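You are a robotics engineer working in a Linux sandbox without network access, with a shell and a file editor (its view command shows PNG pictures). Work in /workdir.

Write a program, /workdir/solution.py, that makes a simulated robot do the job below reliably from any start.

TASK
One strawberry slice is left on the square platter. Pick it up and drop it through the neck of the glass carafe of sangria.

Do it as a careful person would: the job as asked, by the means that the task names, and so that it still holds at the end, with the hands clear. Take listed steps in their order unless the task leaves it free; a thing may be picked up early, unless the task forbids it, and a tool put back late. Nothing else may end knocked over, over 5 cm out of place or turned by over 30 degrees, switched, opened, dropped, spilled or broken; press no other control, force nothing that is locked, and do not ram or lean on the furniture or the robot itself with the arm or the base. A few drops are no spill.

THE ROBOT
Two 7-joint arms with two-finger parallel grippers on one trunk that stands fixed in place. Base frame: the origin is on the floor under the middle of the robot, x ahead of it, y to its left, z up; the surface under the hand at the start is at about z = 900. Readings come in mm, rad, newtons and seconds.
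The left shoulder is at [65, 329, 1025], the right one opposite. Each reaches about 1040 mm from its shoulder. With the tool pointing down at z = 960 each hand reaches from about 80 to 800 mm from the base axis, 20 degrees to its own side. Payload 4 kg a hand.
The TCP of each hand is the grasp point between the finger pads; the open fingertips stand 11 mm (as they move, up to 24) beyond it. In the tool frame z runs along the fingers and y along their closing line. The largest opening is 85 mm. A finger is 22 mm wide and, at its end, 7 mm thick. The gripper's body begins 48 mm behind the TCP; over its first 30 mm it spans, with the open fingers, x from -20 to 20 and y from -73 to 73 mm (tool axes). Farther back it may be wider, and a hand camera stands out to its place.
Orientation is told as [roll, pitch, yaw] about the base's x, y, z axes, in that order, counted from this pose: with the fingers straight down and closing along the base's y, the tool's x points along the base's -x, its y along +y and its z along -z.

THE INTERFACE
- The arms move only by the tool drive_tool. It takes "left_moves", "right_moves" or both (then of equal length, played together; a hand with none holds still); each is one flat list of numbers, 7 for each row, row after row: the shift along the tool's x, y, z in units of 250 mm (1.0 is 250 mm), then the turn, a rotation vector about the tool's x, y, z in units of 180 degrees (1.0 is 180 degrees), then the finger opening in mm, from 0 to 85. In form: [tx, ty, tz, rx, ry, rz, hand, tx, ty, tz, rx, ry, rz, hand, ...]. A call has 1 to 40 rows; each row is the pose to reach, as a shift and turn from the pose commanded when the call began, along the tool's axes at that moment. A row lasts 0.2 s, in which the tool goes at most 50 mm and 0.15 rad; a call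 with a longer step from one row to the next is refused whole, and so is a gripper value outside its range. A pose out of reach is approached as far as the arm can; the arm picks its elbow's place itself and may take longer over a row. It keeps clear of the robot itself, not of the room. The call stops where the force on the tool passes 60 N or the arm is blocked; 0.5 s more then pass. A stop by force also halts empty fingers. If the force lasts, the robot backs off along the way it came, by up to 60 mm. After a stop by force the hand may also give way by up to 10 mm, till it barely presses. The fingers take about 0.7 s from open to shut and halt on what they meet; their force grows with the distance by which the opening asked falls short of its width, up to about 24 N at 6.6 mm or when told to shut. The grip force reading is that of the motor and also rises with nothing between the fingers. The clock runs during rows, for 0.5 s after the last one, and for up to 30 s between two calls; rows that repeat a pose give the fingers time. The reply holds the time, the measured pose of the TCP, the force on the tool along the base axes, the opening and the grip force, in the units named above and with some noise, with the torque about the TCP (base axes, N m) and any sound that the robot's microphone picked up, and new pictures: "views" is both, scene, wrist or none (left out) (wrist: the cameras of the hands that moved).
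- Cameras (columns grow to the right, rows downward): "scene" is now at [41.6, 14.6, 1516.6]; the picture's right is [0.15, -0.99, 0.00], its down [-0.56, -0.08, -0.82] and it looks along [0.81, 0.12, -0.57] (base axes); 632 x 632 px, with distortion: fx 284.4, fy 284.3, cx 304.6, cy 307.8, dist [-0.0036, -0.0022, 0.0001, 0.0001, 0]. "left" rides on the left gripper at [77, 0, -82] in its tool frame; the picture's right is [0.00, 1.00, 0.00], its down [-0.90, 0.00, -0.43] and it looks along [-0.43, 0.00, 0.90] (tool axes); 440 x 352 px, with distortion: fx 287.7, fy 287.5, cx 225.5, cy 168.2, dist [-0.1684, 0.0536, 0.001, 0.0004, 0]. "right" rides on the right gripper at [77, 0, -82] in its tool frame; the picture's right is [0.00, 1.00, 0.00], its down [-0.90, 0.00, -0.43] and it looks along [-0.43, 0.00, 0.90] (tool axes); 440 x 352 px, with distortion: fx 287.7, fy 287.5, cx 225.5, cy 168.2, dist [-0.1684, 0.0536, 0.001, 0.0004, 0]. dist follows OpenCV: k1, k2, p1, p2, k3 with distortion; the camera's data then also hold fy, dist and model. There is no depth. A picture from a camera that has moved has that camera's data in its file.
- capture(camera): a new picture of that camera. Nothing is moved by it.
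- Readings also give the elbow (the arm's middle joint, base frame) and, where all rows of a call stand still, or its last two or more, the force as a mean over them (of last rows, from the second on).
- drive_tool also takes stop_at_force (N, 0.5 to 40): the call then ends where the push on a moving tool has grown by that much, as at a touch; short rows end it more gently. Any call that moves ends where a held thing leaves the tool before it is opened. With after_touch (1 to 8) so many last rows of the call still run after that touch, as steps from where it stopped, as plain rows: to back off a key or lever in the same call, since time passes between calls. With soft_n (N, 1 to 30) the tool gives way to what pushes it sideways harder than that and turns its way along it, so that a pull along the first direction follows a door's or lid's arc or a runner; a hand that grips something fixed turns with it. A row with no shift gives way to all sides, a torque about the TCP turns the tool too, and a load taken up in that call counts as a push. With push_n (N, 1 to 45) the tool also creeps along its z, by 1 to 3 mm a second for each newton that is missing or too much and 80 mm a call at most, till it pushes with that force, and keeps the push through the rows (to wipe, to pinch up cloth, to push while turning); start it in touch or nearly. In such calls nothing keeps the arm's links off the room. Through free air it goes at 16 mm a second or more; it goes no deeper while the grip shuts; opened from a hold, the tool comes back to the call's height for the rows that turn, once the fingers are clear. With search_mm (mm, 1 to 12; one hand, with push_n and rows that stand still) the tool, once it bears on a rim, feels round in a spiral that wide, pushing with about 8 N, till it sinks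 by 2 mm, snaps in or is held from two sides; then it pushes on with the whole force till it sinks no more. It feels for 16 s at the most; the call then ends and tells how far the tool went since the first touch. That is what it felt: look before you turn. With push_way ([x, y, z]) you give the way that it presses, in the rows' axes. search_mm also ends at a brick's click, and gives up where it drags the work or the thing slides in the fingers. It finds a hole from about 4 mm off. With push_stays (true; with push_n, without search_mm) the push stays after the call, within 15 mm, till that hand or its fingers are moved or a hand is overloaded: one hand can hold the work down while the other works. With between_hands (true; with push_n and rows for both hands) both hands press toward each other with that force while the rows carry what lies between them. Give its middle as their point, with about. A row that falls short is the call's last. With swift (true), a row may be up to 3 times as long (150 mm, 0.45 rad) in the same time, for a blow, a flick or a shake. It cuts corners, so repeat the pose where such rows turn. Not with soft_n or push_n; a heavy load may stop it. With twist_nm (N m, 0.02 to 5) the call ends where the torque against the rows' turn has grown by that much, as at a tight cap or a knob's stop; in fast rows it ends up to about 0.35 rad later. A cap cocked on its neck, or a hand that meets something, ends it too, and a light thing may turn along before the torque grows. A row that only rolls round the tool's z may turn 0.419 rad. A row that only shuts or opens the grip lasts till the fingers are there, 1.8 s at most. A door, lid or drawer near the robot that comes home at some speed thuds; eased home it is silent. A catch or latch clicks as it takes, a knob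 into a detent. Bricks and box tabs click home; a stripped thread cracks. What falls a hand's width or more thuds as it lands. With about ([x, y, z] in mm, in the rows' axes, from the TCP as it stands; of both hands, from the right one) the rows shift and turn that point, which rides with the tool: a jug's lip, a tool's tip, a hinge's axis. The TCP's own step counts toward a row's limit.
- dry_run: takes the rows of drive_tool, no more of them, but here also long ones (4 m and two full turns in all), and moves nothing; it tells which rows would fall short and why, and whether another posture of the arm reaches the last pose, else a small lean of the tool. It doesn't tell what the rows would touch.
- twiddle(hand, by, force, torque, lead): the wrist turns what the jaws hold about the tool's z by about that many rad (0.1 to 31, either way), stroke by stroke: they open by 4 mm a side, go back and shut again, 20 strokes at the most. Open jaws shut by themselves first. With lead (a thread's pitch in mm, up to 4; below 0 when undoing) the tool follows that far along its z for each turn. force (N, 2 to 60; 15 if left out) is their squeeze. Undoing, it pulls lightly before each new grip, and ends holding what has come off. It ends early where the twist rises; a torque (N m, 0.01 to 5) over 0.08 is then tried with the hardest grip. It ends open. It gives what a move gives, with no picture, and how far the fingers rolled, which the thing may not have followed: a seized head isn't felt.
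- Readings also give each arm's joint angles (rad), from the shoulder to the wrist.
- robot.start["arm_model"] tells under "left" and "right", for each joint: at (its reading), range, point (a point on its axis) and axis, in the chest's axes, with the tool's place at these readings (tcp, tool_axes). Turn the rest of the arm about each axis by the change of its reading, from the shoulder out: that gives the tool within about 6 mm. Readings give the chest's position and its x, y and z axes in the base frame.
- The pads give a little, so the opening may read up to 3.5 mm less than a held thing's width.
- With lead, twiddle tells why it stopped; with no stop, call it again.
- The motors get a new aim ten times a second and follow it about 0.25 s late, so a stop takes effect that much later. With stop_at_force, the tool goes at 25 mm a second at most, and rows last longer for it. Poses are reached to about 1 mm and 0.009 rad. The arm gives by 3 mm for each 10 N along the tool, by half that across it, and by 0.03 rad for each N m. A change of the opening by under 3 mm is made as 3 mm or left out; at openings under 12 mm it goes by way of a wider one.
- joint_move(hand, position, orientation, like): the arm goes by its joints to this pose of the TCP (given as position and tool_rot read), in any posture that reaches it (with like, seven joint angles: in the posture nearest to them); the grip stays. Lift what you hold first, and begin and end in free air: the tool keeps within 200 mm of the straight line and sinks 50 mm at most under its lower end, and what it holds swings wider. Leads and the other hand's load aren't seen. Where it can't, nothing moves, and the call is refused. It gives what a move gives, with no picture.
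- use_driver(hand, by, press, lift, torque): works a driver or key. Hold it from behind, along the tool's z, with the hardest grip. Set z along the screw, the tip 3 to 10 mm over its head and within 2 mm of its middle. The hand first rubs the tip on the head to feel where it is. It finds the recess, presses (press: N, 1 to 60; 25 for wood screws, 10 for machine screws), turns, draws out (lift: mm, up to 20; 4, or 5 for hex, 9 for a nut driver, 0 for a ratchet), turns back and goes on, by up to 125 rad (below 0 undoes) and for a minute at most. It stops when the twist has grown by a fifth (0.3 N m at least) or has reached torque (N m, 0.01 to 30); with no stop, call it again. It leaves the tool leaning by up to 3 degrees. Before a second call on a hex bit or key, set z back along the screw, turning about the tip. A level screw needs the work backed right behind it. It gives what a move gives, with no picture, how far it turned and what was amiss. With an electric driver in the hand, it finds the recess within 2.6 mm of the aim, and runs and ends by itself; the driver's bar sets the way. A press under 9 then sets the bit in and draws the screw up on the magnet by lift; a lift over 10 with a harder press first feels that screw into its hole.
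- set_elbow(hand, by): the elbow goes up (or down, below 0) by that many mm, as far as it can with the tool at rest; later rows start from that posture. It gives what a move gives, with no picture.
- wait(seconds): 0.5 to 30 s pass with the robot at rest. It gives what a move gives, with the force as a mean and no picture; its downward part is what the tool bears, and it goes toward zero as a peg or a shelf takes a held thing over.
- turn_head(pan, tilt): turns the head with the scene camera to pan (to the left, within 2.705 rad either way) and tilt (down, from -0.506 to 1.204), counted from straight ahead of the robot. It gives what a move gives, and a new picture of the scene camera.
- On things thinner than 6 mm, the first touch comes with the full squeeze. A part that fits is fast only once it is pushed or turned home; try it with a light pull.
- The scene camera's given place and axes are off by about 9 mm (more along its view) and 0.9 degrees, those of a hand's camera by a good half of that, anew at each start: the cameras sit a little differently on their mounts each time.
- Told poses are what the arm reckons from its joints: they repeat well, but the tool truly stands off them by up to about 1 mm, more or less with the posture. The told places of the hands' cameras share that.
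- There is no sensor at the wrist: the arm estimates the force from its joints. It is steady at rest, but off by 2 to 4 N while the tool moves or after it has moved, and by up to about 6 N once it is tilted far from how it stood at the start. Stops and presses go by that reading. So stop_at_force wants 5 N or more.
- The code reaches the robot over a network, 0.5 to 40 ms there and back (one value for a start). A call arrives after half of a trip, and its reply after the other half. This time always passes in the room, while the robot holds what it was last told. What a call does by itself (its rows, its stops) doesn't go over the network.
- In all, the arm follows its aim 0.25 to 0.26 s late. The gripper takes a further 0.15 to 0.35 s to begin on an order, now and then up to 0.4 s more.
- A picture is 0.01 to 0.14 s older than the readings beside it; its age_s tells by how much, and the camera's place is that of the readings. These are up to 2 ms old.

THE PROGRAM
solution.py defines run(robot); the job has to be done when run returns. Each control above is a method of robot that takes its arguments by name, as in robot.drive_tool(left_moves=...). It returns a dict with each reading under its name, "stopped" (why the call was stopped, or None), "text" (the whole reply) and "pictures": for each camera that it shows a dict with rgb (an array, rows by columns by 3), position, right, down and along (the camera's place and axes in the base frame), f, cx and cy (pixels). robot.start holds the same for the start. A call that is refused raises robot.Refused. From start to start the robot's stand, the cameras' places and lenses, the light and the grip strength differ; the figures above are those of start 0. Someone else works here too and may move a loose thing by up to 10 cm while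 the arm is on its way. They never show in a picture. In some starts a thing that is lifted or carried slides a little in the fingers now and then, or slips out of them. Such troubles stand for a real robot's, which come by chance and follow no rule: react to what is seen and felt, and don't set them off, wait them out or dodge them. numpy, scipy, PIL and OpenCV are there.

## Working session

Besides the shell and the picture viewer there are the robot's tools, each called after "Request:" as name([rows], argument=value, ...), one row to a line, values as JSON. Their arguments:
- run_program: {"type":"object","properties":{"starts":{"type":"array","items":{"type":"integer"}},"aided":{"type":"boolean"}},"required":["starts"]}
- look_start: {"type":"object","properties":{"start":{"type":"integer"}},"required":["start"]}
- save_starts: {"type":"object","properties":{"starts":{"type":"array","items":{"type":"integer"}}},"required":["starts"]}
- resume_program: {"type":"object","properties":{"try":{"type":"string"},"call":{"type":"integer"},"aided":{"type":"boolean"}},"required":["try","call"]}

Start 0 reads:
t: 0.0
left_position: [373.4, 336.0, 1129.1]
left_tool_rot: [0.0, 0.0, 0.002]
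left_ft_force: [0.0, 0.0, 0.0]
left_moment: [0.0, 0.0, 0.0]
left_gripper_width: 85.1
left_grasp_force: 0.0
left_joint angles: [1.848, -0.518, 1.203, 1.621, 0.485, 1.707, 2.515]
left_elbow: [125.0, 523.0, 1392.9]
right_position: [373.4, -335.7, 1129.1]
right_tool_rot: [0.002, 0.0, 0.0]
right_ft_force: [0.0, 0.0, 0.0]
right_moment: [0.0, 0.0, 0.0]
right_gripper_width: 85.1
right_grasp_force: 0.1
right_joint angles: [-1.881, -0.312, -1.396, 1.569, -0.309, 1.627, -2.665]
right_elbow: [90.9, -198.1, 1422.9]
chest position: [-0.0, -0.1, 1025.0]
chest axes: [[1.0, 0.0, 0.0], [0.0, 1.0, 0.0], [0.0, 0.0, 1.0]]
head pan, tilt: [0.148, 0.607]
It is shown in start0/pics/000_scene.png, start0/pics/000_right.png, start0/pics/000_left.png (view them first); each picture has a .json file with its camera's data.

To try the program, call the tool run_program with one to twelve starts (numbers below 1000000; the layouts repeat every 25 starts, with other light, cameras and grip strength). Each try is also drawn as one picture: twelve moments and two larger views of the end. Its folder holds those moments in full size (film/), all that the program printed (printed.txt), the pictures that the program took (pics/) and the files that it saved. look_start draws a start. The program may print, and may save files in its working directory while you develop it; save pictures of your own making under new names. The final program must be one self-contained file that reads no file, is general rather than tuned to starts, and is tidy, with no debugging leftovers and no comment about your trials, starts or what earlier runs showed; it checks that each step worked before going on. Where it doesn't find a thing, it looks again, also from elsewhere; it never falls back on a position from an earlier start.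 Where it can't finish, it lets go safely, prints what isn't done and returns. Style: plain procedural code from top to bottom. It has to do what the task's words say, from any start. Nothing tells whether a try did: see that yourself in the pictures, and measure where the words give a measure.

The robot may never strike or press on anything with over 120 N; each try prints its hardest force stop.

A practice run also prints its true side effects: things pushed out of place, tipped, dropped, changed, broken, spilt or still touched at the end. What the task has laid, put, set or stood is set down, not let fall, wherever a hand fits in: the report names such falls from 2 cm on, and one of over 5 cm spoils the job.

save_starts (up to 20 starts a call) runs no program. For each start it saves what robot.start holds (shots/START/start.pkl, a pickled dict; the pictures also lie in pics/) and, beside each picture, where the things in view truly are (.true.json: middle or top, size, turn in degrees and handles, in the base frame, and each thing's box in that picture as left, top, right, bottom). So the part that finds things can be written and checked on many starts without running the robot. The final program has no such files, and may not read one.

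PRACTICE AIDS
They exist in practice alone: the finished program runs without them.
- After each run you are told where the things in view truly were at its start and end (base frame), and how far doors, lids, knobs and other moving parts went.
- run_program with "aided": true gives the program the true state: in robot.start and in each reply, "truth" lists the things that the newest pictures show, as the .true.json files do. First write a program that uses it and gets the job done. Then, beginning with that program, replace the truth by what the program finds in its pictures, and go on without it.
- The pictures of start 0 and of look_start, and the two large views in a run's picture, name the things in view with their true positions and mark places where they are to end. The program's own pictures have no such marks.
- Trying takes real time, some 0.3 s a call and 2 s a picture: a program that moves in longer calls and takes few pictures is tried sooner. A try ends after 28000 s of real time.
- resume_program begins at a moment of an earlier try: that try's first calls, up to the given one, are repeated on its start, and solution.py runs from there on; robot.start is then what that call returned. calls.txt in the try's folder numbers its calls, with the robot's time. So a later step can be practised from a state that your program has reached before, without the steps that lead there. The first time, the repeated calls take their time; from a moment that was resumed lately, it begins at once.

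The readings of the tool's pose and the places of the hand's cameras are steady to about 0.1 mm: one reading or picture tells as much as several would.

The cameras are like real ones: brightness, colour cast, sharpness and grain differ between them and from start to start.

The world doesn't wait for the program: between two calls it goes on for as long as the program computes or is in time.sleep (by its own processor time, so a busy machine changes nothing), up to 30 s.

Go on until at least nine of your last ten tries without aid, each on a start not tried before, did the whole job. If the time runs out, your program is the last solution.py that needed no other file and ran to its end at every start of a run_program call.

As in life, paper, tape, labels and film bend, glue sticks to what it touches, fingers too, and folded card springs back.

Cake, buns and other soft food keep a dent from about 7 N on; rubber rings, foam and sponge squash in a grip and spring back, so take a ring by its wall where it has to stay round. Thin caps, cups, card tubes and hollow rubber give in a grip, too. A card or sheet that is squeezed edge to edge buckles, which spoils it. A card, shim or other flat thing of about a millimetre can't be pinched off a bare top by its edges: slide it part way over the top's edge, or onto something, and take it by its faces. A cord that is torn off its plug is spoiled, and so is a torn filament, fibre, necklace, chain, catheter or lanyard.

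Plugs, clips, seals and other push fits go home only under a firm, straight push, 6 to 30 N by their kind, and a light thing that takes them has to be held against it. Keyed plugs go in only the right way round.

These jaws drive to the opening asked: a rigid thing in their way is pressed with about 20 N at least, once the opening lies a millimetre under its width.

```bash
cd /workdir; ls -laR . | head -50; cat start0/pics/*.json
```

```text
.:
total 16
drwxr-xr-x  4 agent agent 4096 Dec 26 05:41 .
drwxr-xr-x 22 root  root  4096 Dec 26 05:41 ..
drwxr-xr-x  2 agent agent 4096 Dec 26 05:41 pics
drwxr-xr-x  3 agent agent 4096 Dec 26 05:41 start0

./pics:
total 8
drwxr-xr-x 2 agent agent 4096 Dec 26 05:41 .
drwxr-xr-x 4 agent agent 4096 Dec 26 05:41 ..

./start0:
total 12
drwxr-xr-x 3 agent agent 4096 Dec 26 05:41 .
drwxr-xr-x 4 agent agent 4096 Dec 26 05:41 ..
drwxr-xr-x 2 agent agent 4096 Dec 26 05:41 pics

./start0/pics:
total 1124
drwxr-xr-x 2 agent agent   4096 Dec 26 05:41 .
drwxr-xr-x 3 agent agent   4096 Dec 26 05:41 ..
-rw-r--r-- 1 agent agent    268 Jan  1  1970 000_left.json
-rw-r--r-- 1 agent agent 265407 Jan  1  1970 000_left.png
-rw-r--r-- 1 agent agent    268 Jan  1  1970 000_right.json
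-rw-r--r-- 1 agent agent 250117 Jan  1  1970 000_right.png
-rw-r--r-- 1 agent agent    273 Jan  1  1970 000_scene.json
-rw-r--r-- 1 agent agent 607603 Jan  1  1970 000_scene.png
{"position": [296.9, 335.8, 1210.1], "right": [-0.001, 1.0, 0.0006], "down": [0.9028, 0.0005, 0.4302], "along": [0.4302, 0.001, -0.9028], "f": 287.7, "cx": 225.5, "cy": 168.2, "fy": 287.5, "dist": [-0.1684, 0.0536, 0.001, 0.0004, 0], "model": "radial", "age_s": 0.027}{"position": [295.9, -335.8, 1210.4], "right": [0.0003, 1.0, 0.0017], "down": [0.9023, -0.001, 0.431], "along": [0.431, 0.0014, -0.9023], "f": 287.7, "cx": 225.5, "cy": 168.2, "fy": 287.5, "dist": [-0.1684, 0.0536, 0.001, 0.0004, 0], "model": "radial", "age_s": 0.045}{"position": [41.6, 14.6, 1516.6], "right": [0.1474, -0.9891, 0.0], "down": [-0.5644, -0.0841, -0.8212], "along": [0.8122, 0.1211, -0.5706], "f": 284.4, "cx": 304.6, "cy": 307.8, "fy": 284.3, "dist": [-0.0036, -0.0022, 0.0001, 0.0001, 0], "model": "radial", "age_s": 0.027}
```

View /workdir/start0/pics/000_scene.png

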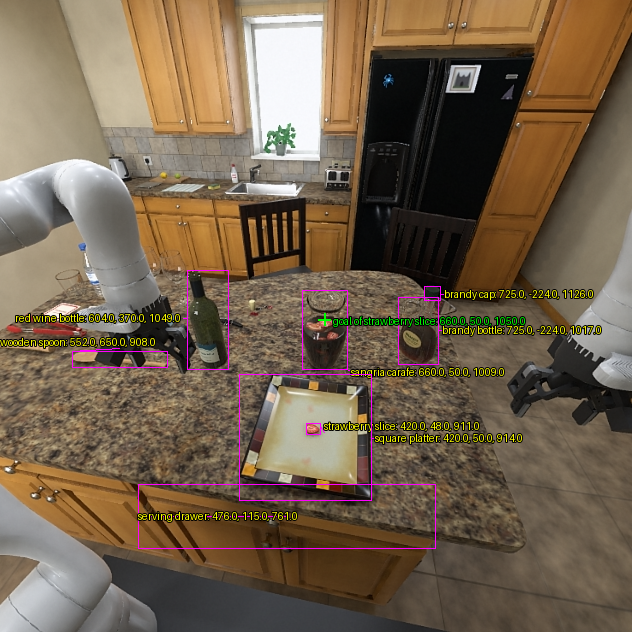

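View /workdir/start0/pics/000_right.png

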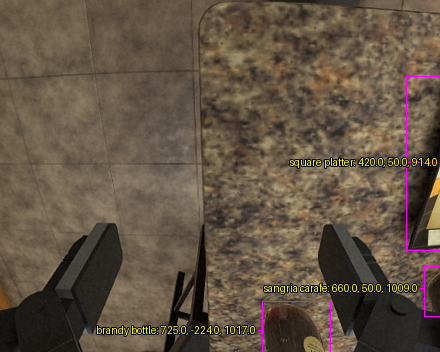

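View /workdir/start0/pics/000_left.png

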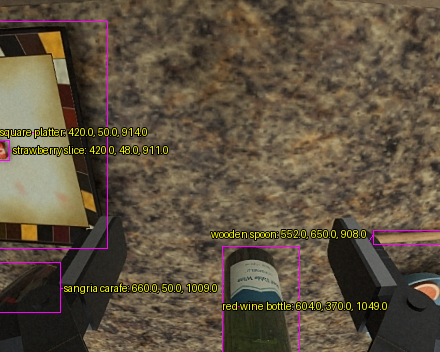

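Request:
save_starts(starts=[0,1,2,3,4,5,6,7,8,9,10,11,12,13,14,15,16,17,18,19])

```text
shots/0: start.pkl, pics/000_scene.true.json, pics/000_right.true.json, pics/000_left.true.json
shots/1: start.pkl, pics/000_scene.true.json, pics/000_right.true.json, pics/000_left.true.json
shots/2: start.pkl, pics/000_scene.true.json, pics/000_right.true.json, pics/000_left.true.json
shots/3: start.pkl, pics/000_scene.true.json, pics/000_right.true.json, pics/000_left.true.json
shots/4: start.pkl, pics/000_scene.true.json, pics/000_right.true.json, pics/000_left.true.json
shots/5: start.pkl, pics/000_scene.true.json, pics/000_right.true.json, pics/000_left.true.json
shots/6: start.pkl, pics/000_scene.true.json, pics/000_right.true.json, pics/000_left.true.json
shots/7: start.pkl, pics/000_scene.true.json, pics/000_right.true.json, pics/000_left.true.json
shots/8: start.pkl, pics/000_scene.true.json, pics/000_right.true.json, pics/000_left.true.json
shots/9: start.pkl, pics/000_scene.true.json, pics/000_right.true.json, pics/000_left.true.json
shots/10: start.pkl, pics/000_scene.true.json, pics/000_right.true.json, pics/000_left.true.json
shots/11: start.pkl, pics/000_scene.true.json, pics/000_right.true.json, pics/000_left.true.json
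shots/12: start.pkl, pics/000_scene.true.json, pics/000_right.true.json, pics/000_left.true.json
shots/13: start.pkl, pics/000_scene.true.json, pics/000_right.true.json, pics/000_left.true.json
shots/14: start.pkl, pics/000_scene.true.json, pics/000_right.true.json, pics/000_left.true.json
shots/15: start.pkl, pics/000_scene.true.json, pics/000_right.true.json, pics/000_left.true.json
shots/16: start.pkl, pics/000_scene.true.json, pics/000_right.true.json, pics/000_left.true.json
shots/17: start.pkl, pics/000_scene.true.json, pics/000_right.true.json, pics/000_left.true.json
shots/18: start.pkl, pics/000_scene.true.json, pics/000_right.true.json, pics/000_left.true.json
shots/19: start.pkl, pics/000_scene.true.json, pics/000_right.true.json, pics/000_left.true.json
```

```bash
cd /workdir; ls -R shots | head -40; cat shots/0/pics/*scene*.true.json; nproc; python3 -c "import cv2, scipy, numpy; print(cv2.__version__, scipy.__version__, numpy.__version__)"; pip list 2>/dev/null
```

```text
shots:
0
1
10
11
12
13
14
15
16
17
18
19
2
3
4
5
6
7
8
9

shots/0:
pics
start.pkl

shots/0/pics:
000_left.json
000_left.png
000_left.true.json
000_right.json
000_right.png
000_right.true.json
000_scene.json
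000_scene.png
000_scene.true.json

shots/1:
pics
start.pkl
{"time_s": 0.0, "things": [{"name": "strawberry slice", "centre": [420.0, 48.0, 911.0], "size": [31.0, 23.0, 7.0], "yaw": -90.0, "tilt": 0, "foot_top_z": [907.0, 915.0], "box": [306, 423, 320, 434]}, {"name": "sangria carafe", "centre": [660.0, 50.0, 1009.0], "size": [124.0, 124.0, 218.0], "yaw": -90.0, "tilt": 0, "foot_top_z": [900.0, 1118.0], "box": [302, 290, 347, 369]}, {"name": "red wine bottle", "centre": [604.0, 370.0, 1049.0], "size": [75.0, 74.0, 298.0], "yaw": -102.0, "tilt": 0, "foot_top_z": [900.0, 1198.0], "box": [187, 270, 228, 369]}, {"name": "square platter", "centre": [420.0, 50.0, 914.0], "size": [262.0, 272.0, 27.0], "yaw": -90.0, "tilt": 0, "foot_top_z": [900.0, 927.0], "box": [239, 374, 371, 500]}, {"name": "brandy cap", "centre": [725.0, -224.0, 1126.0], "size": [33.0, 33.0, 24.0], "yaw": -137.0, "tilt": 0, "foot_top_z": [1114.0, 1138.0], "box": [424, 286, 440, 300]}, {"name": "brandy bottle", "centre": [725.0, -224.0, 1017.0], "size": [118.0, 78.0, 235.0], "yaw": -137.0, "tilt": 0, "foot_top_z": [900.0, 1135.0], "box": [398, 297, 438, 364]}, {"name": "wooden spoon", "centre": [552.0, 650.0, 908.0], "size": [299.0, 48.0, 16.0], "yaw": 92.0, "tilt": 0, "foot_top_z": [900.0, 916.0], "handles": [[554.0, 591.0, 906.0]], "box": [72, 351, 167, 367]}, {"name": "serving drawer", "centre": [476.0, 115.0, 761.0], "handles": [[268.0, 115.0, 778.0]], "moves": "slides", "axis": [-1.0, 0.0, 0.0], "now": 0.0, "shut_open": [0.0, 400.0], "box": [138, 484, 435, 548]}]}2
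4.12.0 1.16.1 2.3.5
```

Request:
save_starts(starts=[20,21,22,23,24,25,26,27,28,29,30,31,32,33,34,35,36,37,38,39])

```text
shots/20: start.pkl, pics/000_scene.true.json, pics/000_right.true.json, pics/000_left.true.json
shots/21: start.pkl, pics/000_scene.true.json, pics/000_right.true.json, pics/000_left.true.json
shots/22: start.pkl, pics/000_scene.true.json, pics/000_right.true.json, pics/000_left.true.json
shots/23: start.pkl, pics/000_scene.true.json, pics/000_right.true.json, pics/000_left.true.json
shots/24: start.pkl, pics/000_scene.true.json, pics/000_right.true.json, pics/000_left.true.json
shots/25: start.pkl, pics/000_scene.true.json, pics/000_right.true.json, pics/000_left.true.json
shots/26: start.pkl, pics/000_scene.true.json, pics/000_right.true.json, pics/000_left.true.json
shots/27: start.pkl, pics/000_scene.true.json, pics/000_right.true.json, pics/000_left.true.json
shots/28: start.pkl, pics/000_scene.true.json, pics/000_right.true.json, pics/000_left.true.json
shots/29: start.pkl, pics/000_scene.true.json, pics/000_right.true.json, pics/000_left.true.json
shots/30: start.pkl, pics/000_scene.true.json, pics/000_right.true.json, pics/000_left.true.json
shots/31: start.pkl, pics/000_scene.true.json, pics/000_right.true.json, pics/000_left.true.json
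shots/32: start.pkl, pics/000_scene.true.json, pics/000_right.true.json, pics/000_left.true.json
shots/33: start.pkl, pics/000_scene.true.json, pics/000_right.true.json, pics/000_left.true.json
shots/34: start.pkl, pics/000_scene.true.json, pics/000_right.true.json, pics/000_left.true.json
shots/35: start.pkl, pics/000_scene.true.json, pics/000_right.true.json, pics/000_left.true.json
shots/36: start.pkl, pics/000_scene.true.json, pics/000_right.true.json, pics/000_left.true.json
shots/37: start.pkl, pics/000_scene.true.json, pics/000_right.true.json, pics/000_left.true.json
shots/38: start.pkl, pics/000_scene.true.json, pics/000_right.true.json, pics/000_left.true.json
shots/39: start.pkl, pics/000_scene.true.json, pics/000_right.true.json, pics/000_left.true.json
```

```bash
cd /workdir; cat > tab.py <<'E'
import json,pickle,sys,numpy as np
for s in range(40):
    t=json.load(open(f'shots/{s}/pics/000_scene.true.json'))
    st=pickle.load(open(f'shots/{s}/start.pkl','rb'))
    d={x['name']:x for x in t['things']}
    print(s,st['left_position'],st['right_position'],st.get('head pan, tilt'),np.round(st['pictures']['scene']['position']))
    for n,x in d.items():
        print('    ',n,x['centre'],x.get('size'),x.get('yaw'),x.get('tilt'),x.get('foot_top_z'))
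st=pickle.load(open(f'shots/0/start.pkl','rb'))
for k,v in st.items():
    if k!='pictures': print(k,repr(v))
print({k:(v if k!='rgb' else v.shape) for k,v in st['pictures']['scene'].items()})
E
python3 tab.py > tab.txt; head -230 tab.txt; tail -30 tab.txt
```

```text
0 [373.4, 336.0, 1129.1] [373.4, -335.7, 1129.1] [0.148, 0.607] [  42.   15. 1517.]
     strawberry slice [420.0, 48.0, 911.0] [31.0, 23.0, 7.0] -90.0 0 [907.0, 915.0]
     sangria carafe [660.0, 50.0, 1009.0] [124.0, 124.0, 218.0] -90.0 0 [900.0, 1118.0]
     red wine bottle [604.0, 370.0, 1049.0] [75.0, 74.0, 298.0] -102.0 0 [900.0, 1198.0]
     square platter [420.0, 50.0, 914.0] [262.0, 272.0, 27.0] -90.0 0 [900.0, 927.0]
     brandy cap [725.0, -224.0, 1126.0] [33.0, 33.0, 24.0] -137.0 0 [1114.0, 1138.0]
     brandy bottle [725.0, -224.0, 1017.0] [118.0, 78.0, 235.0] -137.0 0 [900.0, 1135.0]
     wooden spoon [552.0, 650.0, 908.0] [299.0, 48.0, 16.0] 92.0 0 [900.0, 916.0]
     serving drawer [476.0, 115.0, 761.0] None None None None
1 [373.2, 335.0, 1128.8] [373.3, -335.2, 1129.4] [-0.237, 0.822] [  30.  -21. 1496.]
     strawberry slice [420.0, -52.0, 911.0] [31.0, 23.0, 7.0] -90.0 0 [907.0, 915.0]
     sangria carafe [660.0, -50.0, 1009.0] [124.0, 124.0, 218.0] -90.0 0 [900.0, 1118.0]
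     red wine bottle [604.0, 270.0, 1049.0] [75.0, 74.0, 298.0] -102.0 0 [900.0, 1198.0]
     brandy cap [725.0, -324.0, 1126.0] [33.0, 33.0, 24.0] -137.0 0 [1114.0, 1138.0]
     square platter [420.0, -50.0, 914.0] [262.0, 272.0, 27.0] -90.0 0 [900.0, 927.0]
     wooden spoon [552.0, 550.0, 908.0] [299.0, 48.0, 16.0] 92.0 0 [900.0, 916.0]
     brandy bottle [725.0, -324.0, 1017.0] [118.0, 78.0, 235.0] -137.0 0 [900.0, 1135.0]
     apple wedge [700.0, 510.0, 911.0] [60.0, 23.0, 16.0] 0.0 15 [900.0, 922.0]
     orange slice [664.0, 567.0, 909.0] [67.0, 33.0, 7.0] 75.0 0 [906.0, 913.0]
     garnish dish [700.0, 550.0, 916.0] [172.0, 168.0, 32.0] -90.0 0 [900.0, 932.0]
2 [373.7, 335.1, 1129.6] [373.3, -335.2, 1129.3] [0.054, 0.682] [  39.    5. 1509.]
     strawberry slice [420.0, -2.0, 911.0] [31.0, 23.0, 7.0] -90.0 0 [907.0, 915.0]
     sangria carafe [660.0, 0.0, 1009.0] [124.0, 124.0, 218.0] -90.0 0 [900.0, 1118.0]
     red wine bottle [604.0, 320.0, 1049.0] [75.0, 74.0, 298.0] -102.0 0 [900.0, 1198.0]
     brandy cap [725.0, -274.0, 1126.0] [33.0, 33.0, 24.0] -137.0 0 [1114.0, 1138.0]
     brandy bottle [725.0, -274.0, 1017.0] [118.0, 78.0, 235.0] -137.0 0 [900.0, 1135.0]
     wooden spoon [552.0, 600.0, 908.0] [299.0, 48.0, 16.0] 92.0 0 [900.0, 916.0]
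     square platter [420.0, 0.0, 914.0] [262.0, 272.0, 27.0] -90.0 0 [900.0, 927.0]
3 [373.6, 335.5, 1129.2] [373.4, -335.6, 1128.9] [0.164, 0.73] [  36.   15. 1505.]
     strawberry slice [420.0, 48.0, 911.0] [31.0, 23.0, 7.0] -90.0 0 [907.0, 915.0]
     sangria carafe [660.0, 50.0, 1009.0] [124.0, 124.0, 218.0] -90.0 0 [900.0, 1118.0]
     red wine bottle [604.0, 370.0, 1049.0] [75.0, 74.0, 298.0] -102.0 0 [900.0, 1198.0]
     square platter [420.0, 50.0, 914.0] [262.0, 272.0, 27.0] -90.0 0 [900.0, 927.0]
     brandy cap [725.0, -224.0, 1126.0] [33.0, 33.0, 24.0] -137.0 0 [1114.0, 1138.0]
     brandy bottle [725.0, -224.0, 1017.0] [118.0, 78.0, 235.0] -137.0 0 [900.0, 1135.0]
     wooden spoon [552.0, 650.0, 908.0] [299.0, 48.0, 16.0] 92.0 0 [900.0, 916.0]
     serving drawer [476.0, 115.0, 761.0] None None None None
4 [373.6, 335.3, 1128.8] [373.8, -335.2, 1129.5] [-0.129, 0.721] [  37.  -12. 1506.]
     strawberry slice [420.0, -52.0, 911.0] [31.0, 23.0, 7.0] -90.0 0 [907.0, 915.0]
     sangria carafe [660.0, -50.0, 1009.0] [124.0, 124.0, 218.0] -90.0 0 [900.0, 1118.0]
     red wine bottle [604.0, 270.0, 1049.0] [75.0, 74.0, 298.0] -102.0 0 [900.0, 1198.0]
     brandy cap [725.0, -324.0, 1126.0] [33.0, 33.0, 24.0] -137.0 0 [1114.0, 1138.0]
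     square platter [420.0, -50.0, 914.0] [262.0, 272.0, 27.0] -90.0 0 [900.0, 927.0]
     wooden spoon [552.0, 550.0, 908.0] [299.0, 48.0, 16.0] 92.0 0 [900.0, 916.0]
     brandy bottle [725.0, -324.0, 1017.0] [118.0, 78.0, 235.0] -137.0 0 [900.0, 1135.0]
     apple wedge [700.0, 510.0, 911.0] [60.0, 23.0, 16.0] 0.0 15 [900.0, 922.0]
     orange slice [664.0, 567.0, 909.0] [67.0, 33.0, 7.0] 75.0 0 [906.0, 913.0]
     garnish dish [700.0, 550.0, 916.0] [172.0, 168.0, 32.0] -90.0 0 [900.0, 932.0]
5 [373.5, 335.4, 1129.2] [373.8, -335.6, 1129.2] [0.145, 0.682] [  38.   14. 1509.]
     strawberry slice [420.0, -2.0, 911.0] [31.0, 23.0, 7.0] -90.0 0 [907.0, 915.0]
     sangria carafe [660.0, 0.0, 1009.0] [124.0, 124.0, 218.0] -90.0 0 [900.0, 1118.0]
     red wine bottle [604.0, 320.0, 1049.0] [75.0, 74.0, 298.0] -102.0 0 [900.0, 1198.0]
     brandy cap [725.0, -274.0, 1126.0] [33.0, 33.0, 24.0] -137.0 0 [1114.0, 1138.0]
     brandy bottle [725.0, -274.0, 1017.0] [118.0, 78.0, 235.0] -137.0 0 [900.0, 1135.0]
     wooden spoon [552.0, 600.0, 908.0] [299.0, 48.0, 16.0] 92.0 0 [900.0, 916.0]
     square platter [420.0, 0.0, 914.0] [262.0, 272.0, 27.0] -90.0 0 [900.0, 927.0]
6 [373.4, 335.5, 1128.7] [373.9, -335.3, 1129.2] [-0.054, 0.822] [  32.   -5. 1496.]
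     strawberry slice [420.0, 48.0, 911.0] [31.0, 23.0, 7.0] -90.0 0 [907.0, 915.0]
     sangria carafe [660.0, 50.0, 1009.0] [124.0, 124.0, 218.0] -90.0 0 [900.0, 1118.0]
     red wine bottle [604.0, 370.0, 1049.0] [75.0, 74.0, 298.0] -102.0 0 [900.0, 1198.0]
     square platter [420.0, 50.0, 914.0] [262.0, 272.0, 27.0] -90.0 0 [900.0, 927.0]
     brandy cap [725.0, -224.0, 1126.0] [33.0, 33.0, 24.0] -137.0 0 [1114.0, 1138.0]
     brandy bottle [725.0, -224.0, 1017.0] [118.0, 78.0, 235.0] -137.0 0 [900.0, 1135.0]
     wooden spoon [552.0, 650.0, 908.0] [299.0, 48.0, 16.0] 92.0 0 [900.0, 916.0]
     serving drawer [476.0, 115.0, 761.0] None None None None
7 [373.5, 335.7, 1129.5] [373.6, -335.5, 1129.4] [0.042, 0.717] [  38.    4. 1506.]
     strawberry slice [420.0, -52.0, 911.0] [31.0, 23.0, 7.0] -90.0 0 [907.0, 915.0]
     sangria carafe [660.0, -50.0, 1009.0] [124.0, 124.0, 218.0] -90.0 0 [900.0, 1118.0]
     red wine bottle [604.0, 270.0, 1049.0] [75.0, 74.0, 298.0] -102.0 0 [900.0, 1198.0]
     brandy cap [725.0, -324.0, 1126.0] [33.0, 33.0, 24.0] -137.0 0 [1114.0, 1138.0]
     square platter [420.0, -50.0, 914.0] [262.0, 272.0, 27.0] -90.0 0 [900.0, 927.0]
     wooden spoon [552.0, 550.0, 908.0] [299.0, 48.0, 16.0] 92.0 0 [900.0, 916.0]
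     brandy bottle [725.0, -324.0, 1017.0] [118.0, 78.0, 235.0] -137.0 0 [900.0, 1135.0]
     apple wedge [700.0, 510.0, 911.0] [60.0, 23.0, 16.0] 0.0 15 [900.0, 922.0]
     orange slice [664.0, 567.0, 909.0] [67.0, 33.0, 7.0] 75.0 0 [906.0, 913.0]
     garnish dish [700.0, 550.0, 916.0] [172.0, 168.0, 32.0] -90.0 0 [900.0, 932.0]
8 [373.7, 335.3, 1129.3] [374.1, -335.5, 1129.8] [0.12, 0.77] [  34.   11. 1501.]
     strawberry slice [420.0, -2.0, 911.0] [31.0, 23.0, 7.0] -90.0 0 [907.0, 915.0]
     sangria carafe [660.0, 0.0, 1009.0] [124.0, 124.0, 218.0] -90.0 0 [900.0, 1118.0]
     red wine bottle [604.0, 320.0, 1049.0] [75.0, 74.0, 298.0] -102.0 0 [900.0, 1198.0]
     brandy cap [725.0, -274.0, 1126.0] [33.0, 33.0, 24.0] -137.0 0 [1114.0, 1138.0]
     brandy bottle [725.0, -274.0, 1017.0] [118.0, 78.0, 235.0] -137.0 0 [900.0, 1135.0]
     wooden spoon [552.0, 600.0, 908.0] [299.0, 48.0, 16.0] 92.0 0 [900.0, 916.0]
     square platter [420.0, 0.0, 914.0] [262.0, 272.0, 27.0] -90.0 0 [900.0, 927.0]
9 [373.3, 335.4, 1128.9] [373.8, -335.3, 1129.2] [0.051, 0.688] [  45.    5. 1504.]
     strawberry slice [420.0, 48.0, 911.0] [31.0, 23.0, 7.0] -90.0 0 [907.0, 915.0]
     sangria carafe [660.0, 50.0, 1009.0] [124.0, 124.0, 218.0] -90.0 0 [900.0, 1118.0]
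     red wine bottle [604.0, 370.0, 1049.0] [75.0, 74.0, 298.0] -102.0 0 [900.0, 1198.0]
     square platter [420.0, 50.0, 914.0] [262.0, 272.0, 27.0] -90.0 0 [900.0, 927.0]
     brandy cap [725.0, -224.0, 1126.0] [33.0, 33.0, 24.0] -137.0 0 [1114.0, 1138.0]
     brandy bottle [725.0, -224.0, 1017.0] [118.0, 78.0, 235.0] -137.0 0 [900.0, 1135.0]
     wooden spoon [552.0, 650.0, 908.0] [299.0, 48.0, 16.0] 92.0 0 [900.0, 916.0]
     serving drawer [476.0, 115.0, 761.0] None None None None
10 [373.6, 335.9, 1129.5] [373.8, -335.1, 1129.4] [-0.075, 0.752] [  36.   -7. 1503.]
     strawberry slice [420.0, -52.0, 911.0] [31.0, 23.0, 7.0] -90.0 0 [907.0, 915.0]
     sangria carafe [660.0, -50.0, 1009.0] [124.0, 124.0, 218.0] -90.0 0 [900.0, 1118.0]
     red wine bottle [604.0, 270.0, 1049.0] [75.0, 74.0, 298.0] -102.0 0 [900.0, 1198.0]
     brandy cap [725.0, -324.0, 1126.0] [33.0, 33.0, 24.0] -137.0 0 [1114.0, 1138.0]
     square platter [420.0, -50.0, 914.0] [262.0, 272.0, 27.0] -90.0 0 [900.0, 927.0]
     wooden spoon [552.0, 550.0, 908.0] [299.0, 48.0, 16.0] 92.0 0 [900.0, 916.0]
     brandy bottle [725.0, -324.0, 1017.0] [118.0, 78.0, 235.0] -137.0 0 [900.0, 1135.0]
     apple wedge [700.0, 510.0, 911.0] [60.0, 23.0, 16.0] 0.0 15 [900.0, 922.0]
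     orange slice [664.0, 567.0, 909.0] [67.0, 33.0, 7.0] 75.0 0 [906.0, 913.0]
     garnish dish [700.0, 550.0, 916.0] [172.0, 168.0, 32.0] -90.0 0 [900.0, 932.0]
11 [373.2, 335.4, 1129.2] [373.5, -336.1, 1129.2] [0.187, 0.757] [  34.   17. 1502.]
     strawberry slice [420.0, -2.0, 911.0] [31.0, 23.0, 7.0] -90.0 0 [907.0, 915.0]
     sangria carafe [660.0, 0.0, 1009.0] [124.0, 124.0, 218.0] -90.0 0 [900.0, 1118.0]
     red wine bottle [604.0, 320.0, 1049.0] [75.0, 74.0, 298.0] -102.0 0 [900.0, 1198.0]
     brandy cap [725.0, -274.0, 1126.0] [33.0, 33.0, 24.0] -137.0 0 [1114.0, 1138.0]
     brandy bottle [725.0, -274.0, 1017.0] [118.0, 78.0, 235.0] -137.0 0 [900.0, 1135.0]
     wooden spoon [552.0, 600.0, 908.0] [299.0, 48.0, 16.0] 92.0 0 [900.0, 916.0]
     square platter [420.0, 0.0, 914.0] [262.0, 272.0, 27.0] -90.0 0 [900.0, 927.0]
12 [373.6, 335.8, 1129.6] [374.1, -336.1, 1129.0] [0.073, 0.621] [  42.    7. 1515.]
     strawberry slice [420.0, 48.0, 911.0] [31.0, 23.0, 7.0] -90.0 0 [907.0, 915.0]
     sangria carafe [660.0, 50.0, 1009.0] [124.0, 124.0, 218.0] -90.0 0 [900.0, 1118.0]
     red wine bottle [604.0, 370.0, 1049.0] [75.0, 74.0, 298.0] -102.0 0 [900.0, 1198.0]
     square platter [420.0, 50.0, 914.0] [262.0, 272.0, 27.0] -90.0 0 [900.0, 927.0]
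     brandy cap [725.0, -224.0, 1126.0] [33.0, 33.0, 24.0] -137.0 0 [1114.0, 1138.0]
     brandy bottle [725.0, -224.0, 1017.0] [118.0, 78.0, 235.0] -137.0 0 [900.0, 1135.0]
     wooden spoon [552.0, 650.0, 908.0] [299.0, 48.0, 16.0] 92.0 0 [900.0, 916.0]
     serving drawer [476.0, 115.0, 761.0] None None None None
13 [373.7, 336.0, 1129.1] [373.3, -335.5, 1129.1] [-0.262, 0.731] [  34.  -24. 1504.]
     strawberry slice [420.0, -52.0, 911.0] [31.0, 23.0, 7.0] -90.0 0 [907.0, 915.0]
     sangria carafe [660.0, -50.0, 1009.0] [124.0, 124.0, 218.0] -90.0 0 [900.0, 1118.0]
     red wine bottle [604.0, 270.0, 1049.0] [75.0, 74.0, 298.0] -102.0 0 [900.0, 1198.0]
     brandy cap [725.0, -324.0, 1126.0] [33.0, 33.0, 24.0] -137.0 0 [1114.0, 1138.0]
     square platter [420.0, -50.0, 914.0] [262.0, 272.0, 27.0] -90.0 0 [900.0, 927.0]
     wooden spoon [552.0, 550.0, 908.0] [299.0, 48.0, 16.0] 92.0 0 [900.0, 916.0]
     brandy bottle [725.0, -324.0, 1017.0] [118.0, 78.0, 235.0] -137.0 0 [900.0, 1135.0]
     apple wedge [700.0, 510.0, 911.0] [60.0, 23.0, 16.0] 0.0 15 [900.0, 922.0]
     orange slice [664.0, 567.0, 909.0] [67.0, 33.0, 7.0] 75.0 0 [906.0, 913.0]
     garnish dish [700.0, 550.0, 916.0] [172.0, 168.0, 32.0] -90.0 0 [900.0, 932.0]
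14 [374.0, 335.2, 1129.2] [373.4, -335.5, 1129.6] [-0.105, 0.641] [  41.  -10. 1513.]
     strawberry slice [420.0, -2.0, 911.0] [31.0, 23.0, 7.0] -90.0 0 [907.0, 915.0]
     sangria carafe [660.0, 0.0, 1009.0] [124.0, 124.0, 218.0] -90.0 0 [900.0, 1118.0]
     red wine bottle [604.0, 320.0, 1049.0] [75.0, 74.0, 298.0] -102.0 0 [900.0, 1198.0]
     brandy cap [725.0, -274.0, 1126.0] [33.0, 33.0, 24.0] -137.0 0 [1114.0, 1138.0]
     brandy bottle [725.0, -274.0, 1017.0] [118.0, 78.0, 235.0] -137.0 0 [900.0, 1135.0]
     wooden spoon [552.0, 600.0, 908.0] [299.0, 48.0, 16.0] 92.0 0 [900.0, 916.0]
     square platter [420.0, 0.0, 914.0] [262.0, 272.0, 27.0] -90.0 0 [900.0, 927.0]
15 [373.5, 335.7, 1129.7] [373.8, -335.3, 1128.9] [0.012, 0.675] [4.00e+01 1.00e+00 1.51e+03]
     strawberry slice [420.0, 48.0, 911.0] [31.0, 23.0, 7.0] -90.0 0 [907.0, 915.0]
     sangria carafe [660.0, 50.0, 1009.0] [124.0, 124.0, 218.0] -90.0 0 [900.0, 1118.0]
     red wine bottle [604.0, 370.0, 1049.0] [75.0, 74.0, 298.0] -102.0 0 [900.0, 1198.0]
     square platter [420.0, 50.0, 914.0] [262.0, 272.0, 27.0] -90.0 0 [900.0, 927.0]
     brandy cap [725.0, -224.0, 1126.0] [33.0, 33.0, 24.0] -137.0 0 [1114.0, 1138.0]
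     brandy bottle [725.0, -224.0, 1017.0] [118.0, 78.0, 235.0] -137.0 0 [900.0, 1135.0]
     wooden spoon [552.0, 650.0, 908.0] [299.0, 48.0, 16.0] 92.0 0 [900.0, 916.0]
     serving drawer [476.0, 115.0, 761.0] None None None None
16 [373.7, 335.3, 1129.5] [373.3, -335.1, 1129.1] [0.119, 0.682] [  39.   11. 1509.]
     strawberry slice [420.0, -52.0, 911.0] [31.0, 23.0, 7.0] -90.0 0 [907.0, 915.0]
     sangria carafe [660.0, -50.0, 1009.0] [124.0, 124.0, 218.0] -90.0 0 [900.0, 1118.0]
     red wine bottle [604.0, 270.0, 1049.0] [75.0, 74.0, 298.0] -102.0 0 [900.0, 1198.0]
     brandy cap [725.0, -324.0, 1126.0] [33.0, 33.0, 24.0] -137.0 0 [1114.0, 1138.0]
     square platter [420.0, -50.0, 914.0] [262.0, 272.0, 27.0] -90.0 0 [900.0, 927.0]
     wooden spoon [552.0, 550.0, 908.0] [299.0, 48.0, 16.0] 92.0 0 [900.0, 916.0]
     brandy bottle [725.0, -324.0, 1017.0] [118.0, 78.0, 235.0] -137.0 0 [900.0, 1135.0]
     apple wedge [700.0, 510.0, 911.0] [60.0, 23.0, 16.0] 0.0 15 [900.0, 922.0]
     orange slice [664.0, 567.0, 909.0] [67.0, 33.0, 7.0] 75.0 0 [906.0, 913.0]
     garnish dish [700.0, 550.0, 916.0] [172.0, 168.0, 32.0] -90.0 0 [900.0, 932.0]
17 [373.0, 335.0, 1129.0] [373.9, -335.5, 1129.2] [-0.098, 0.707] [  38.   -9. 1507.]
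     strawberry slice [420.0, -2.0, 911.0] [31.0, 23.0, 7.0] -90.0 0 [907.0, 915.0]
     sangria carafe [660.0, 0.0, 1009.0] [124.0, 124.0, 218.0] -90.0 0 [900.0, 1118.0]
     red wine bottle [604.0, 320.0, 1049.0] [75.0, 74.0, 298.0] -102.0 0 [900.0, 1198.0]
     brandy cap [725.0, -274.0, 1126.0] [33.0, 33.0, 24.0] -137.0 0 [1114.0, 1138.0]
     brandy bottle [725.0, -274.0, 1017.0] [118.0, 78.0, 235.0] -137.0 0 [900.0, 1135.0]
     wooden spoon [552.0, 600.0, 908.0] [299.0, 48.0, 16.0] 92.0 0 [900.0, 916.0]
     square platter [420.0, 0.0, 914.0] [262.0, 272.0, 27.0] -90.0 0 [900.0, 927.0]
18 [373.4, 335.3, 1129.3] [373.4, -335.3, 1129.1] [0.152, 0.684] [  38.   14. 1509.]
     strawberry slice [420.0, -52.0, 911.0] [31.0, 23.0, 7.0] -90.0 0 [907.0, 915.0]
     sangria carafe [660.0, -50.0, 1009.0] [124.0, 124.0, 218.0] -90.0 0 [900.0, 1118.0]
     red wine bottle [604.0, 270.0, 1049.0] [75.0, 74.0, 298.0] -102.0 0 [900.0, 1198.0]
     brandy cap [725.0, -324.0, 1126.0] [33.0, 33.0, 24.0] -137.0 0 [1114.0, 1138.0]
     square platter [420.0, -50.0, 914.0] [262.0, 272.0, 27.0] -90.0 0 [900.0, 927.0]
     wooden spoon [552.0, 550.0, 908.0] [299.0, 48.0, 16.0] 92.0 0 [900.0, 916.0]
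     brandy bottle [725.0, -324.0, 1017.0] [118.0, 78.0, 235.0] -137.0 0 [900.0, 1135.0]
     apple wedge [700.0, 510.0, 911.0] [60.0, 23.0, 16.0] 0.0 15 [900.0, 922.0]
     orange slice [664.0, 567.0, 909.0] [67.0, 33.0, 7.0] 75.0 0 [906.0, 913.0]
     garnish dish [700.0, 550.0, 916.0] [172.0, 168.0, 32.0] -90.0 0 [900.0, 932.0]
19 [374.1, 334.7, 1129.8] [373.8, -335.4, 1129.5] [0.229, 0.698] [  36.   22. 1508.]
     strawberry slice [420.0, -2.0, 911.0] [31.0, 23.0, 7.0] -90.0 0 [907.0, 915.0]
     sangria carafe [660.0, 0.0, 1009.0] [124.0, 124.0, 218.0] -90.0 0 [900.0, 1118.0]
     red wine bottle [604.0, 320.0, 1049.0] [75.0, 74.0, 298.0] -102.0 0 [900.0, 1198.0]
     brandy cap [725.0, -274.0, 1126.0] [33.0, 33.0, 24.0] -137.0 0 [1114.0, 1138.0]
     brandy bottle [725.0, -274.0, 1017.0] [118.0, 78.0, 235.0] -137.0 0 [900.0, 1135.0]
     wooden spoon [552.0, 600.0, 908.0] [299.0, 48.0, 16.0] 92.0 0 [900.0, 916.0]
     square platter [420.0, 0.0, 914.0] [262.0, 272.0, 27.0] -90.0 0 [900.0, 927.0]
20 [373.4, 335.9, 1129.3] [372.9, -335.8, 1129.1] [-0.234, 0.789] [  32.  -21. 1500.]
     strawberry slice [420.0, -52.0, 911.0] [31.0, 23.0, 7.0] -90.0 0 [907.0, 915.0]
     sangria carafe [660.0, -50.0, 1009.0] [124.0, 124.0, 218.0] -90.0 0 [900.0, 1118.0]
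     red wine bottle [604.0, 270.0, 1049.0] [75.0, 74.0, 298.0] -102.0 0 [900.0, 1198.0]
     brandy cap [725.0, -324.0, 1126.0] [33.0, 33.0, 24.0] -137.0 0 [1114.0, 1138.0]
     square platter [420.0, -50.0, 914.0] [262.0, 272.0, 27.0] -90.0 0 [900.0, 927.0]
     wooden spoon [552.0, 550.0, 908.0] [299.0, 48.0, 16.0] 92.0 0 [900.0, 916.0]
     brandy bottle [725.0, -324.0, 1017.0] [118.0, 78.0, 235.0] -137.0 0 [900.0, 1135.0]
     apple wedge [700.0, 510.0, 911.0] [60.0, 23.0, 16.0] 0.0 15 [900.0, 922.0]
     orange slice [664.0, 567.0, 909.0] [67.0, 33.0, 7.0] 75.0 0 [906.0, 913.0]
     garnish dish [700.0, 550.0, 916.0] [172.0, 168.0, 32.0] -90.0 0 [900.0, 932.0]
21 [373.5, 335.0, 1129.4] [374.1, -335.1, 1129.2] [-0.058, 0.613] [  42.   -6. 1516.]
     strawberry slice [420.0, -2.0, 911.0] [31.0, 23.0, 7.0] -90.0 0 [907.0, 915.0]
     sangria carafe [660.0, 0.0, 1009.0] [124.0, 124.0, 218.0] -90.0 0 [900.0, 1118.0]
     red wine bottle [604.0, 320.0, 1049.0] [75.0, 74.0, 298.0] -102.0 0 [900.0, 1198.0]
     brandy cap [725.0, -274.0, 1126.0] [33.0, 33.0, 24.0] -137.0 0 [1114.0, 1138.0]
     brandy bottle [725.0, -274.0, 1017.0] [118.0, 78.0, 235.0] -137.0 0 [900.0, 1135.0]
     wooden spoon [552.0, 600.0, 908.0] [299.0, 48.0, 16.0] 92.0 0 [900.0, 916.0]
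     square platter [420.0, 0.0, 914.0] [262.0, 272.0, 27.0] -90.0 0 [900.0, 927.0]
22 [373.7, 335.0, 1129.7] [373.4, -335.6, 1129.3] [-0.04, 0.775] [  35.   -4. 1501.]
     strawberry slice [420.0, -52.0, 911.0] [31.0, 23.0, 7.0] -90.0 0 [907.0, 915.0]
     sangria carafe [660.0, -50.0, 1009.0] [124.0, 124.0, 218.0] -90.0 0 [900.0, 1118.0]
     red wine bottle [604.0, 270.0, 1049.0] [75.0, 74.0, 298.0] -102.0 0 [900.0, 1198.0]
     brandy cap [725.0, -324.0, 1126.0] [33.0, 33.0, 24.0] -137.0 0 [1114.0, 1138.0]
     square platter [420.0, -50.0, 914.0] [262.0, 272.0, 27.0] -90.0 0 [900.0, 927.0]
     wooden spoon [552.0, 550.0, 908.0] [299.0, 48.0, 16.0] 92.0 0 [900.0, 916.0]
     brandy bottle [725.0, -324.0, 1017.0] [118.0, 78.0, 235.0] -137.0 0 [900.0, 1135.0]
     apple wedge [700.0, 510.0, 911.0] [60.0, 23.0, 16.0] 0.0 15 [900.0, 922.0]
     orange slice [664.0, 567.0, 909.0] [67.0, 33.0, 7.0] 75.0 0 [906.0, 913.0]
     garnish dish [700.0, 550.0, 916.0] [172.0, 168.0, 32.0] -90.0 0 [900.0, 932.0]
23 [374.0, 335.4, 1129.7] [373.2, -335.2, 1129.1] [-0.218, 0.822] [  30.  -19. 1497.]
     strawberry slice [420.0, -2.0, 911.0] [31.0, 23.0, 7.0] -90.0 0 [907.0, 915.0]
     sangria carafe [660.0, 0.0, 1009.0] [124.0, 124.0, 218.0] -90.0 0 [900.0, 1118.0]
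     red wine bottle [604.0, 320.0, 1049.0] [75.0, 74.0, 298.0] -102.0 0 [900.0, 1198.0]
     brandy cap [725.0, -274.0, 1126.0] [33.0, 33.0, 24.0] -137.0 0 [1114.0, 1138.0]
     brandy bottle [725.0, -274.0, 1017.0] [118.0, 78.0, 235.0] -137.0 0 [900.0, 1135.0]
     wooden spoon [552.0, 600.0, 908.0] [299.0, 48.0, 16.0] 92.0 0 [900.0, 916.0]
     square platter [420.0, 0.0, 914.0] [262.0, 272.0, 27.0] -90.0 0 [900.0, 927.0]
24 [373.4, 335.1, 1128.8] [373.9, -335.7, 1129.4] [0.23, 0.693] [  36.   22. 1508.]
     strawberry slice [420.0, -2.0, 911.0] [31.0, 23.0, 7.0] -90.0 0 [907.0, 915.0]
     sangria carafe [660.0, 0.0, 1009.0] [124.0, 124.0, 218.0] -90.0 0 [900.0, 1118.0]
     red wine bottle [604.0, 320.0, 1049.0] [75.0, 74.0, 298.0] -102.0 0 [900.0, 1198.0]
     brandy cap [725.0, -274.0, 1126.0] [33.0, 33.0, 24.0] -137.0 0 [1114.0, 1138.0]
     sangria carafe [660.0, 0.0, 1009.0] [124.0, 124.0, 218.0] -90.0 0 [900.0, 1118.0]
     red wine bottle [604.0, 320.0, 1049.0] [75.0, 74.0, 298.0] -102.0 0 [900.0, 1198.0]
     brandy cap [725.0, -274.0, 1126.0] [33.0, 33.0, 24.0] -137.0 0 [1114.0, 1138.0]
     brandy bottle [725.0, -274.0, 1017.0] [118.0, 78.0, 235.0] -137.0 0 [900.0, 1135.0]
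     wooden spoon [552.0, 600.0, 908.0] [299.0, 48.0, 16.0] 92.0 0 [900.0, 916.0]
     square platter [420.0, 0.0, 914.0] [262.0, 272.0, 27.0] -90.0 0 [900.0, 927.0]
stopped None
text 't: 0.0\nleft_position: [373.4, 336.0, 1129.1]\nleft_tool_rot: [0.0, 0.0, 0.002]\nleft_ft_force: [0.0, 0.0, 0.0]\nleft_moment: [0.0, 0.0, 0.0]\nleft_gripper_width: 85.1\nleft_grasp_force: 0.0\nleft_joint angles: [1.848, -0.518, 1.203, 1.621, 0.485, 1.707, 2.515]\nleft_elbow: [125.0, 523.0, 1392.9]\nright_position: [373.4, -335.7, 1129.1]\nright_tool_rot: [0.002, 0.0, 0.0]\nright_ft_force: [0.0, 0.0, 0.0]\nright_moment: [0.0, 0.0, 0.0]\nright_gripper_width: 85.1\nright_grasp_force: 0.1\nright_joint angles: [-1.881, -0.312, -1.396, 1.569, -0.309, 1.627, -2.665]\nright_elbow: [90.9, -198.1, 1422.9]\nchest position: [-0.0, -0.1, 1025.0]\nchest axes: [[1.0, 0.0, 0.0], [0.0, 1.0, 0.0], [0.0, 0.0, 1.0]]\nhead pan, tilt: [0.148, 0.607]'
t 0.0
left_position [373.4, 336.0, 1129.1]
left_tool_rot [0.0, 0.0, 0.002]
left_ft_force [0.0, 0.0, 0.0]
left_moment [0.0, 0.0, 0.0]
left_gripper_width 85.1
left_grasp_force 0.0
left_joint angles [1.848, -0.518, 1.203, 1.621, 0.485, 1.707, 2.515]
left_elbow [125.0, 523.0, 1392.9]
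right_position [373.4, -335.7, 1129.1]
right_tool_rot [0.002, 0.0, 0.0]
right_ft_force [0.0, 0.0, 0.0]
right_moment [0.0, 0.0, 0.0]
right_gripper_width 85.1
right_grasp_force 0.1
right_joint angles [-1.881, -0.312, -1.396, 1.569, -0.309, 1.627, -2.665]
right_elbow [90.9, -198.1, 1422.9]
chest position [-0.0, -0.1, 1025.0]
chest axes [[1.0, 0.0, 0.0], [0.0, 1.0, 0.0], [0.0, 0.0, 1.0]]
head pan, tilt [0.148, 0.607]
arm_model {'left': {'at': [1.84918, -0.51766, 1.20306, 1.62054, 0.48485, 1.70658, 2.51554], 'range': [[-3.05433, 3.05433], [-2.19911, 2.19911], [-3.05433, 3.05433], [0.03491, 2.53073], [-3.05433, 3.05433], [-2.04204, 2.04204], [-3.05433, 3.05433]], 'point': [[60.0, 330.0, -128.4], [65.2, 328.5, 0.0], [99.9, 426.9, 182.8], [124.9, 522.6, 368.6], [288.8, 397.4, 399.6], [373.8, 335.9, 413.8], [373.6, 335.9, 246.3]], 'axis': [[0.0, 0.0, -1.0], [0.9615, -0.2748, 0.0], [0.136, 0.4758, 0.869], [0.5685, 0.6809, -0.4617], [0.8036, -0.5798, 0.1345], [0.5851, 0.811, 0.0002], [-0.0007, 0.0008, -1.0]], 'slides': [False, False, False, False, False, False, False], 'tcp': [373.5, 336.0, 104.3], 'tool_axes': [[-1.0, -0.0011, 0.0007], [-0.0011, 1.0, 0.0008], [-0.0007, 0.0008, -1.0]]}, 'right': {'at': [-1.88199, -0.31224, -1.39679, 1.56853, -0.30962, 1.62682, -2.66547], 'range': [[-3.05433, 3.05433], [-2.19911, 2.19911], [-3.05433, 3.05433], [0.03491, 2.53073], [-3.05433, 3.05433], [-2.04204, 2.04204], [-3.05433, 3.05433]], 'point': [[60.0, -330.0, -128.4], [54.9, -328.4, 0.0], [68.6, -264.9, 200.2], [91.3, -198.0, 398.5], [279.1, -288.1, 408.1], [373.2, -336.4, 413.9], [373.3, -335.9, 246.5]], 'axis': [[0.0, 0.0, 1.0], [0.952, -0.3062, 0.0], [-0.0941, -0.2925, -0.9516], [0.4518, 0.8392, -0.3026], [-0.8874, 0.4578, -0.0553], [0.4584, 0.8888, 0.0017], [-0.0002, -0.0018, 1.0]], 'slides':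 [False, False, False, False, False, False, False], 'tcp': [373.3, -335.7, 104.4], 'tool_axes': [[-1.0, 0.0001, -0.0002], [0.0001, 1.0, 0.0018], [0.0002, 0.0018, -1.0]]}}
{'position': array([  41.6,   14.6, 1516.6]), 'right': array([ 0.1474, -0.9891,  0.    ]), 'down': array([-0.5644, -0.0841, -0.8212]), 'along': array([ 0.8122,  0.1211, -0.5706]), 'f': 284.4, 'cx': 304.6, 'cy': 307.8, 'fy': 284.3, 'dist': array([-0.0036, -0.0022,  0.0001,  0.0001,  0.    ]), 'model': 'radial', 'age_s': 0.027, 'rgb': (632, 632, 3)}
```

```bash
cd /workdir; cat > mont.py <<'E'
import pickle,numpy as np,cv2
ims=[]
for s in range(12):
    st=pickle.load(open(f'shots/{s}/start.pkl','rb'))
    ims.append(st['pictures']['scene']['rgb'][150:560,80:560])
m=np.vstack([np.hstack(ims[i*4:i*4+4]) for i in range(3)])
cv2.imwrite('m.png',m[...,::-1])
st=pickle.load(open(f'shots/0/start.pkl','rb'))
im=st['pictures']['scene']['rgb'][260:510,200:450]
cv2.imwrite('z.png',cv2.resize(im[...,::-1],None,fx=4,fy=4,interpolation=cv2.INTER_CUBIC))
E
python3 mont.py; grep -A1 '^[0-9]' tab.txt | grep straw | sort | uniq -c; grep carafe tab.txt | sort | uniq -c
```

```text
     15      strawberry slice [420.0, -2.0, 911.0] [31.0, 23.0, 7.0] -90.0 0 [907.0, 915.0]
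     14      strawberry slice [420.0, -52.0, 911.0] [31.0, 23.0, 7.0] -90.0 0 [907.0, 915.0]
     11      strawberry slice [420.0, 48.0, 911.0] [31.0, 23.0, 7.0] -90.0 0 [907.0, 915.0]
     14      sangria carafe [660.0, -50.0, 1009.0] [124.0, 124.0, 218.0] -90.0 0 [900.0, 1118.0]
     15      sangria carafe [660.0, 0.0, 1009.0] [124.0, 124.0, 218.0] -90.0 0 [900.0, 1118.0]
     11      sangria carafe [660.0, 50.0, 1009.0] [124.0, 124.0, 218.0] -90.0 0 [900.0, 1118.0]
```

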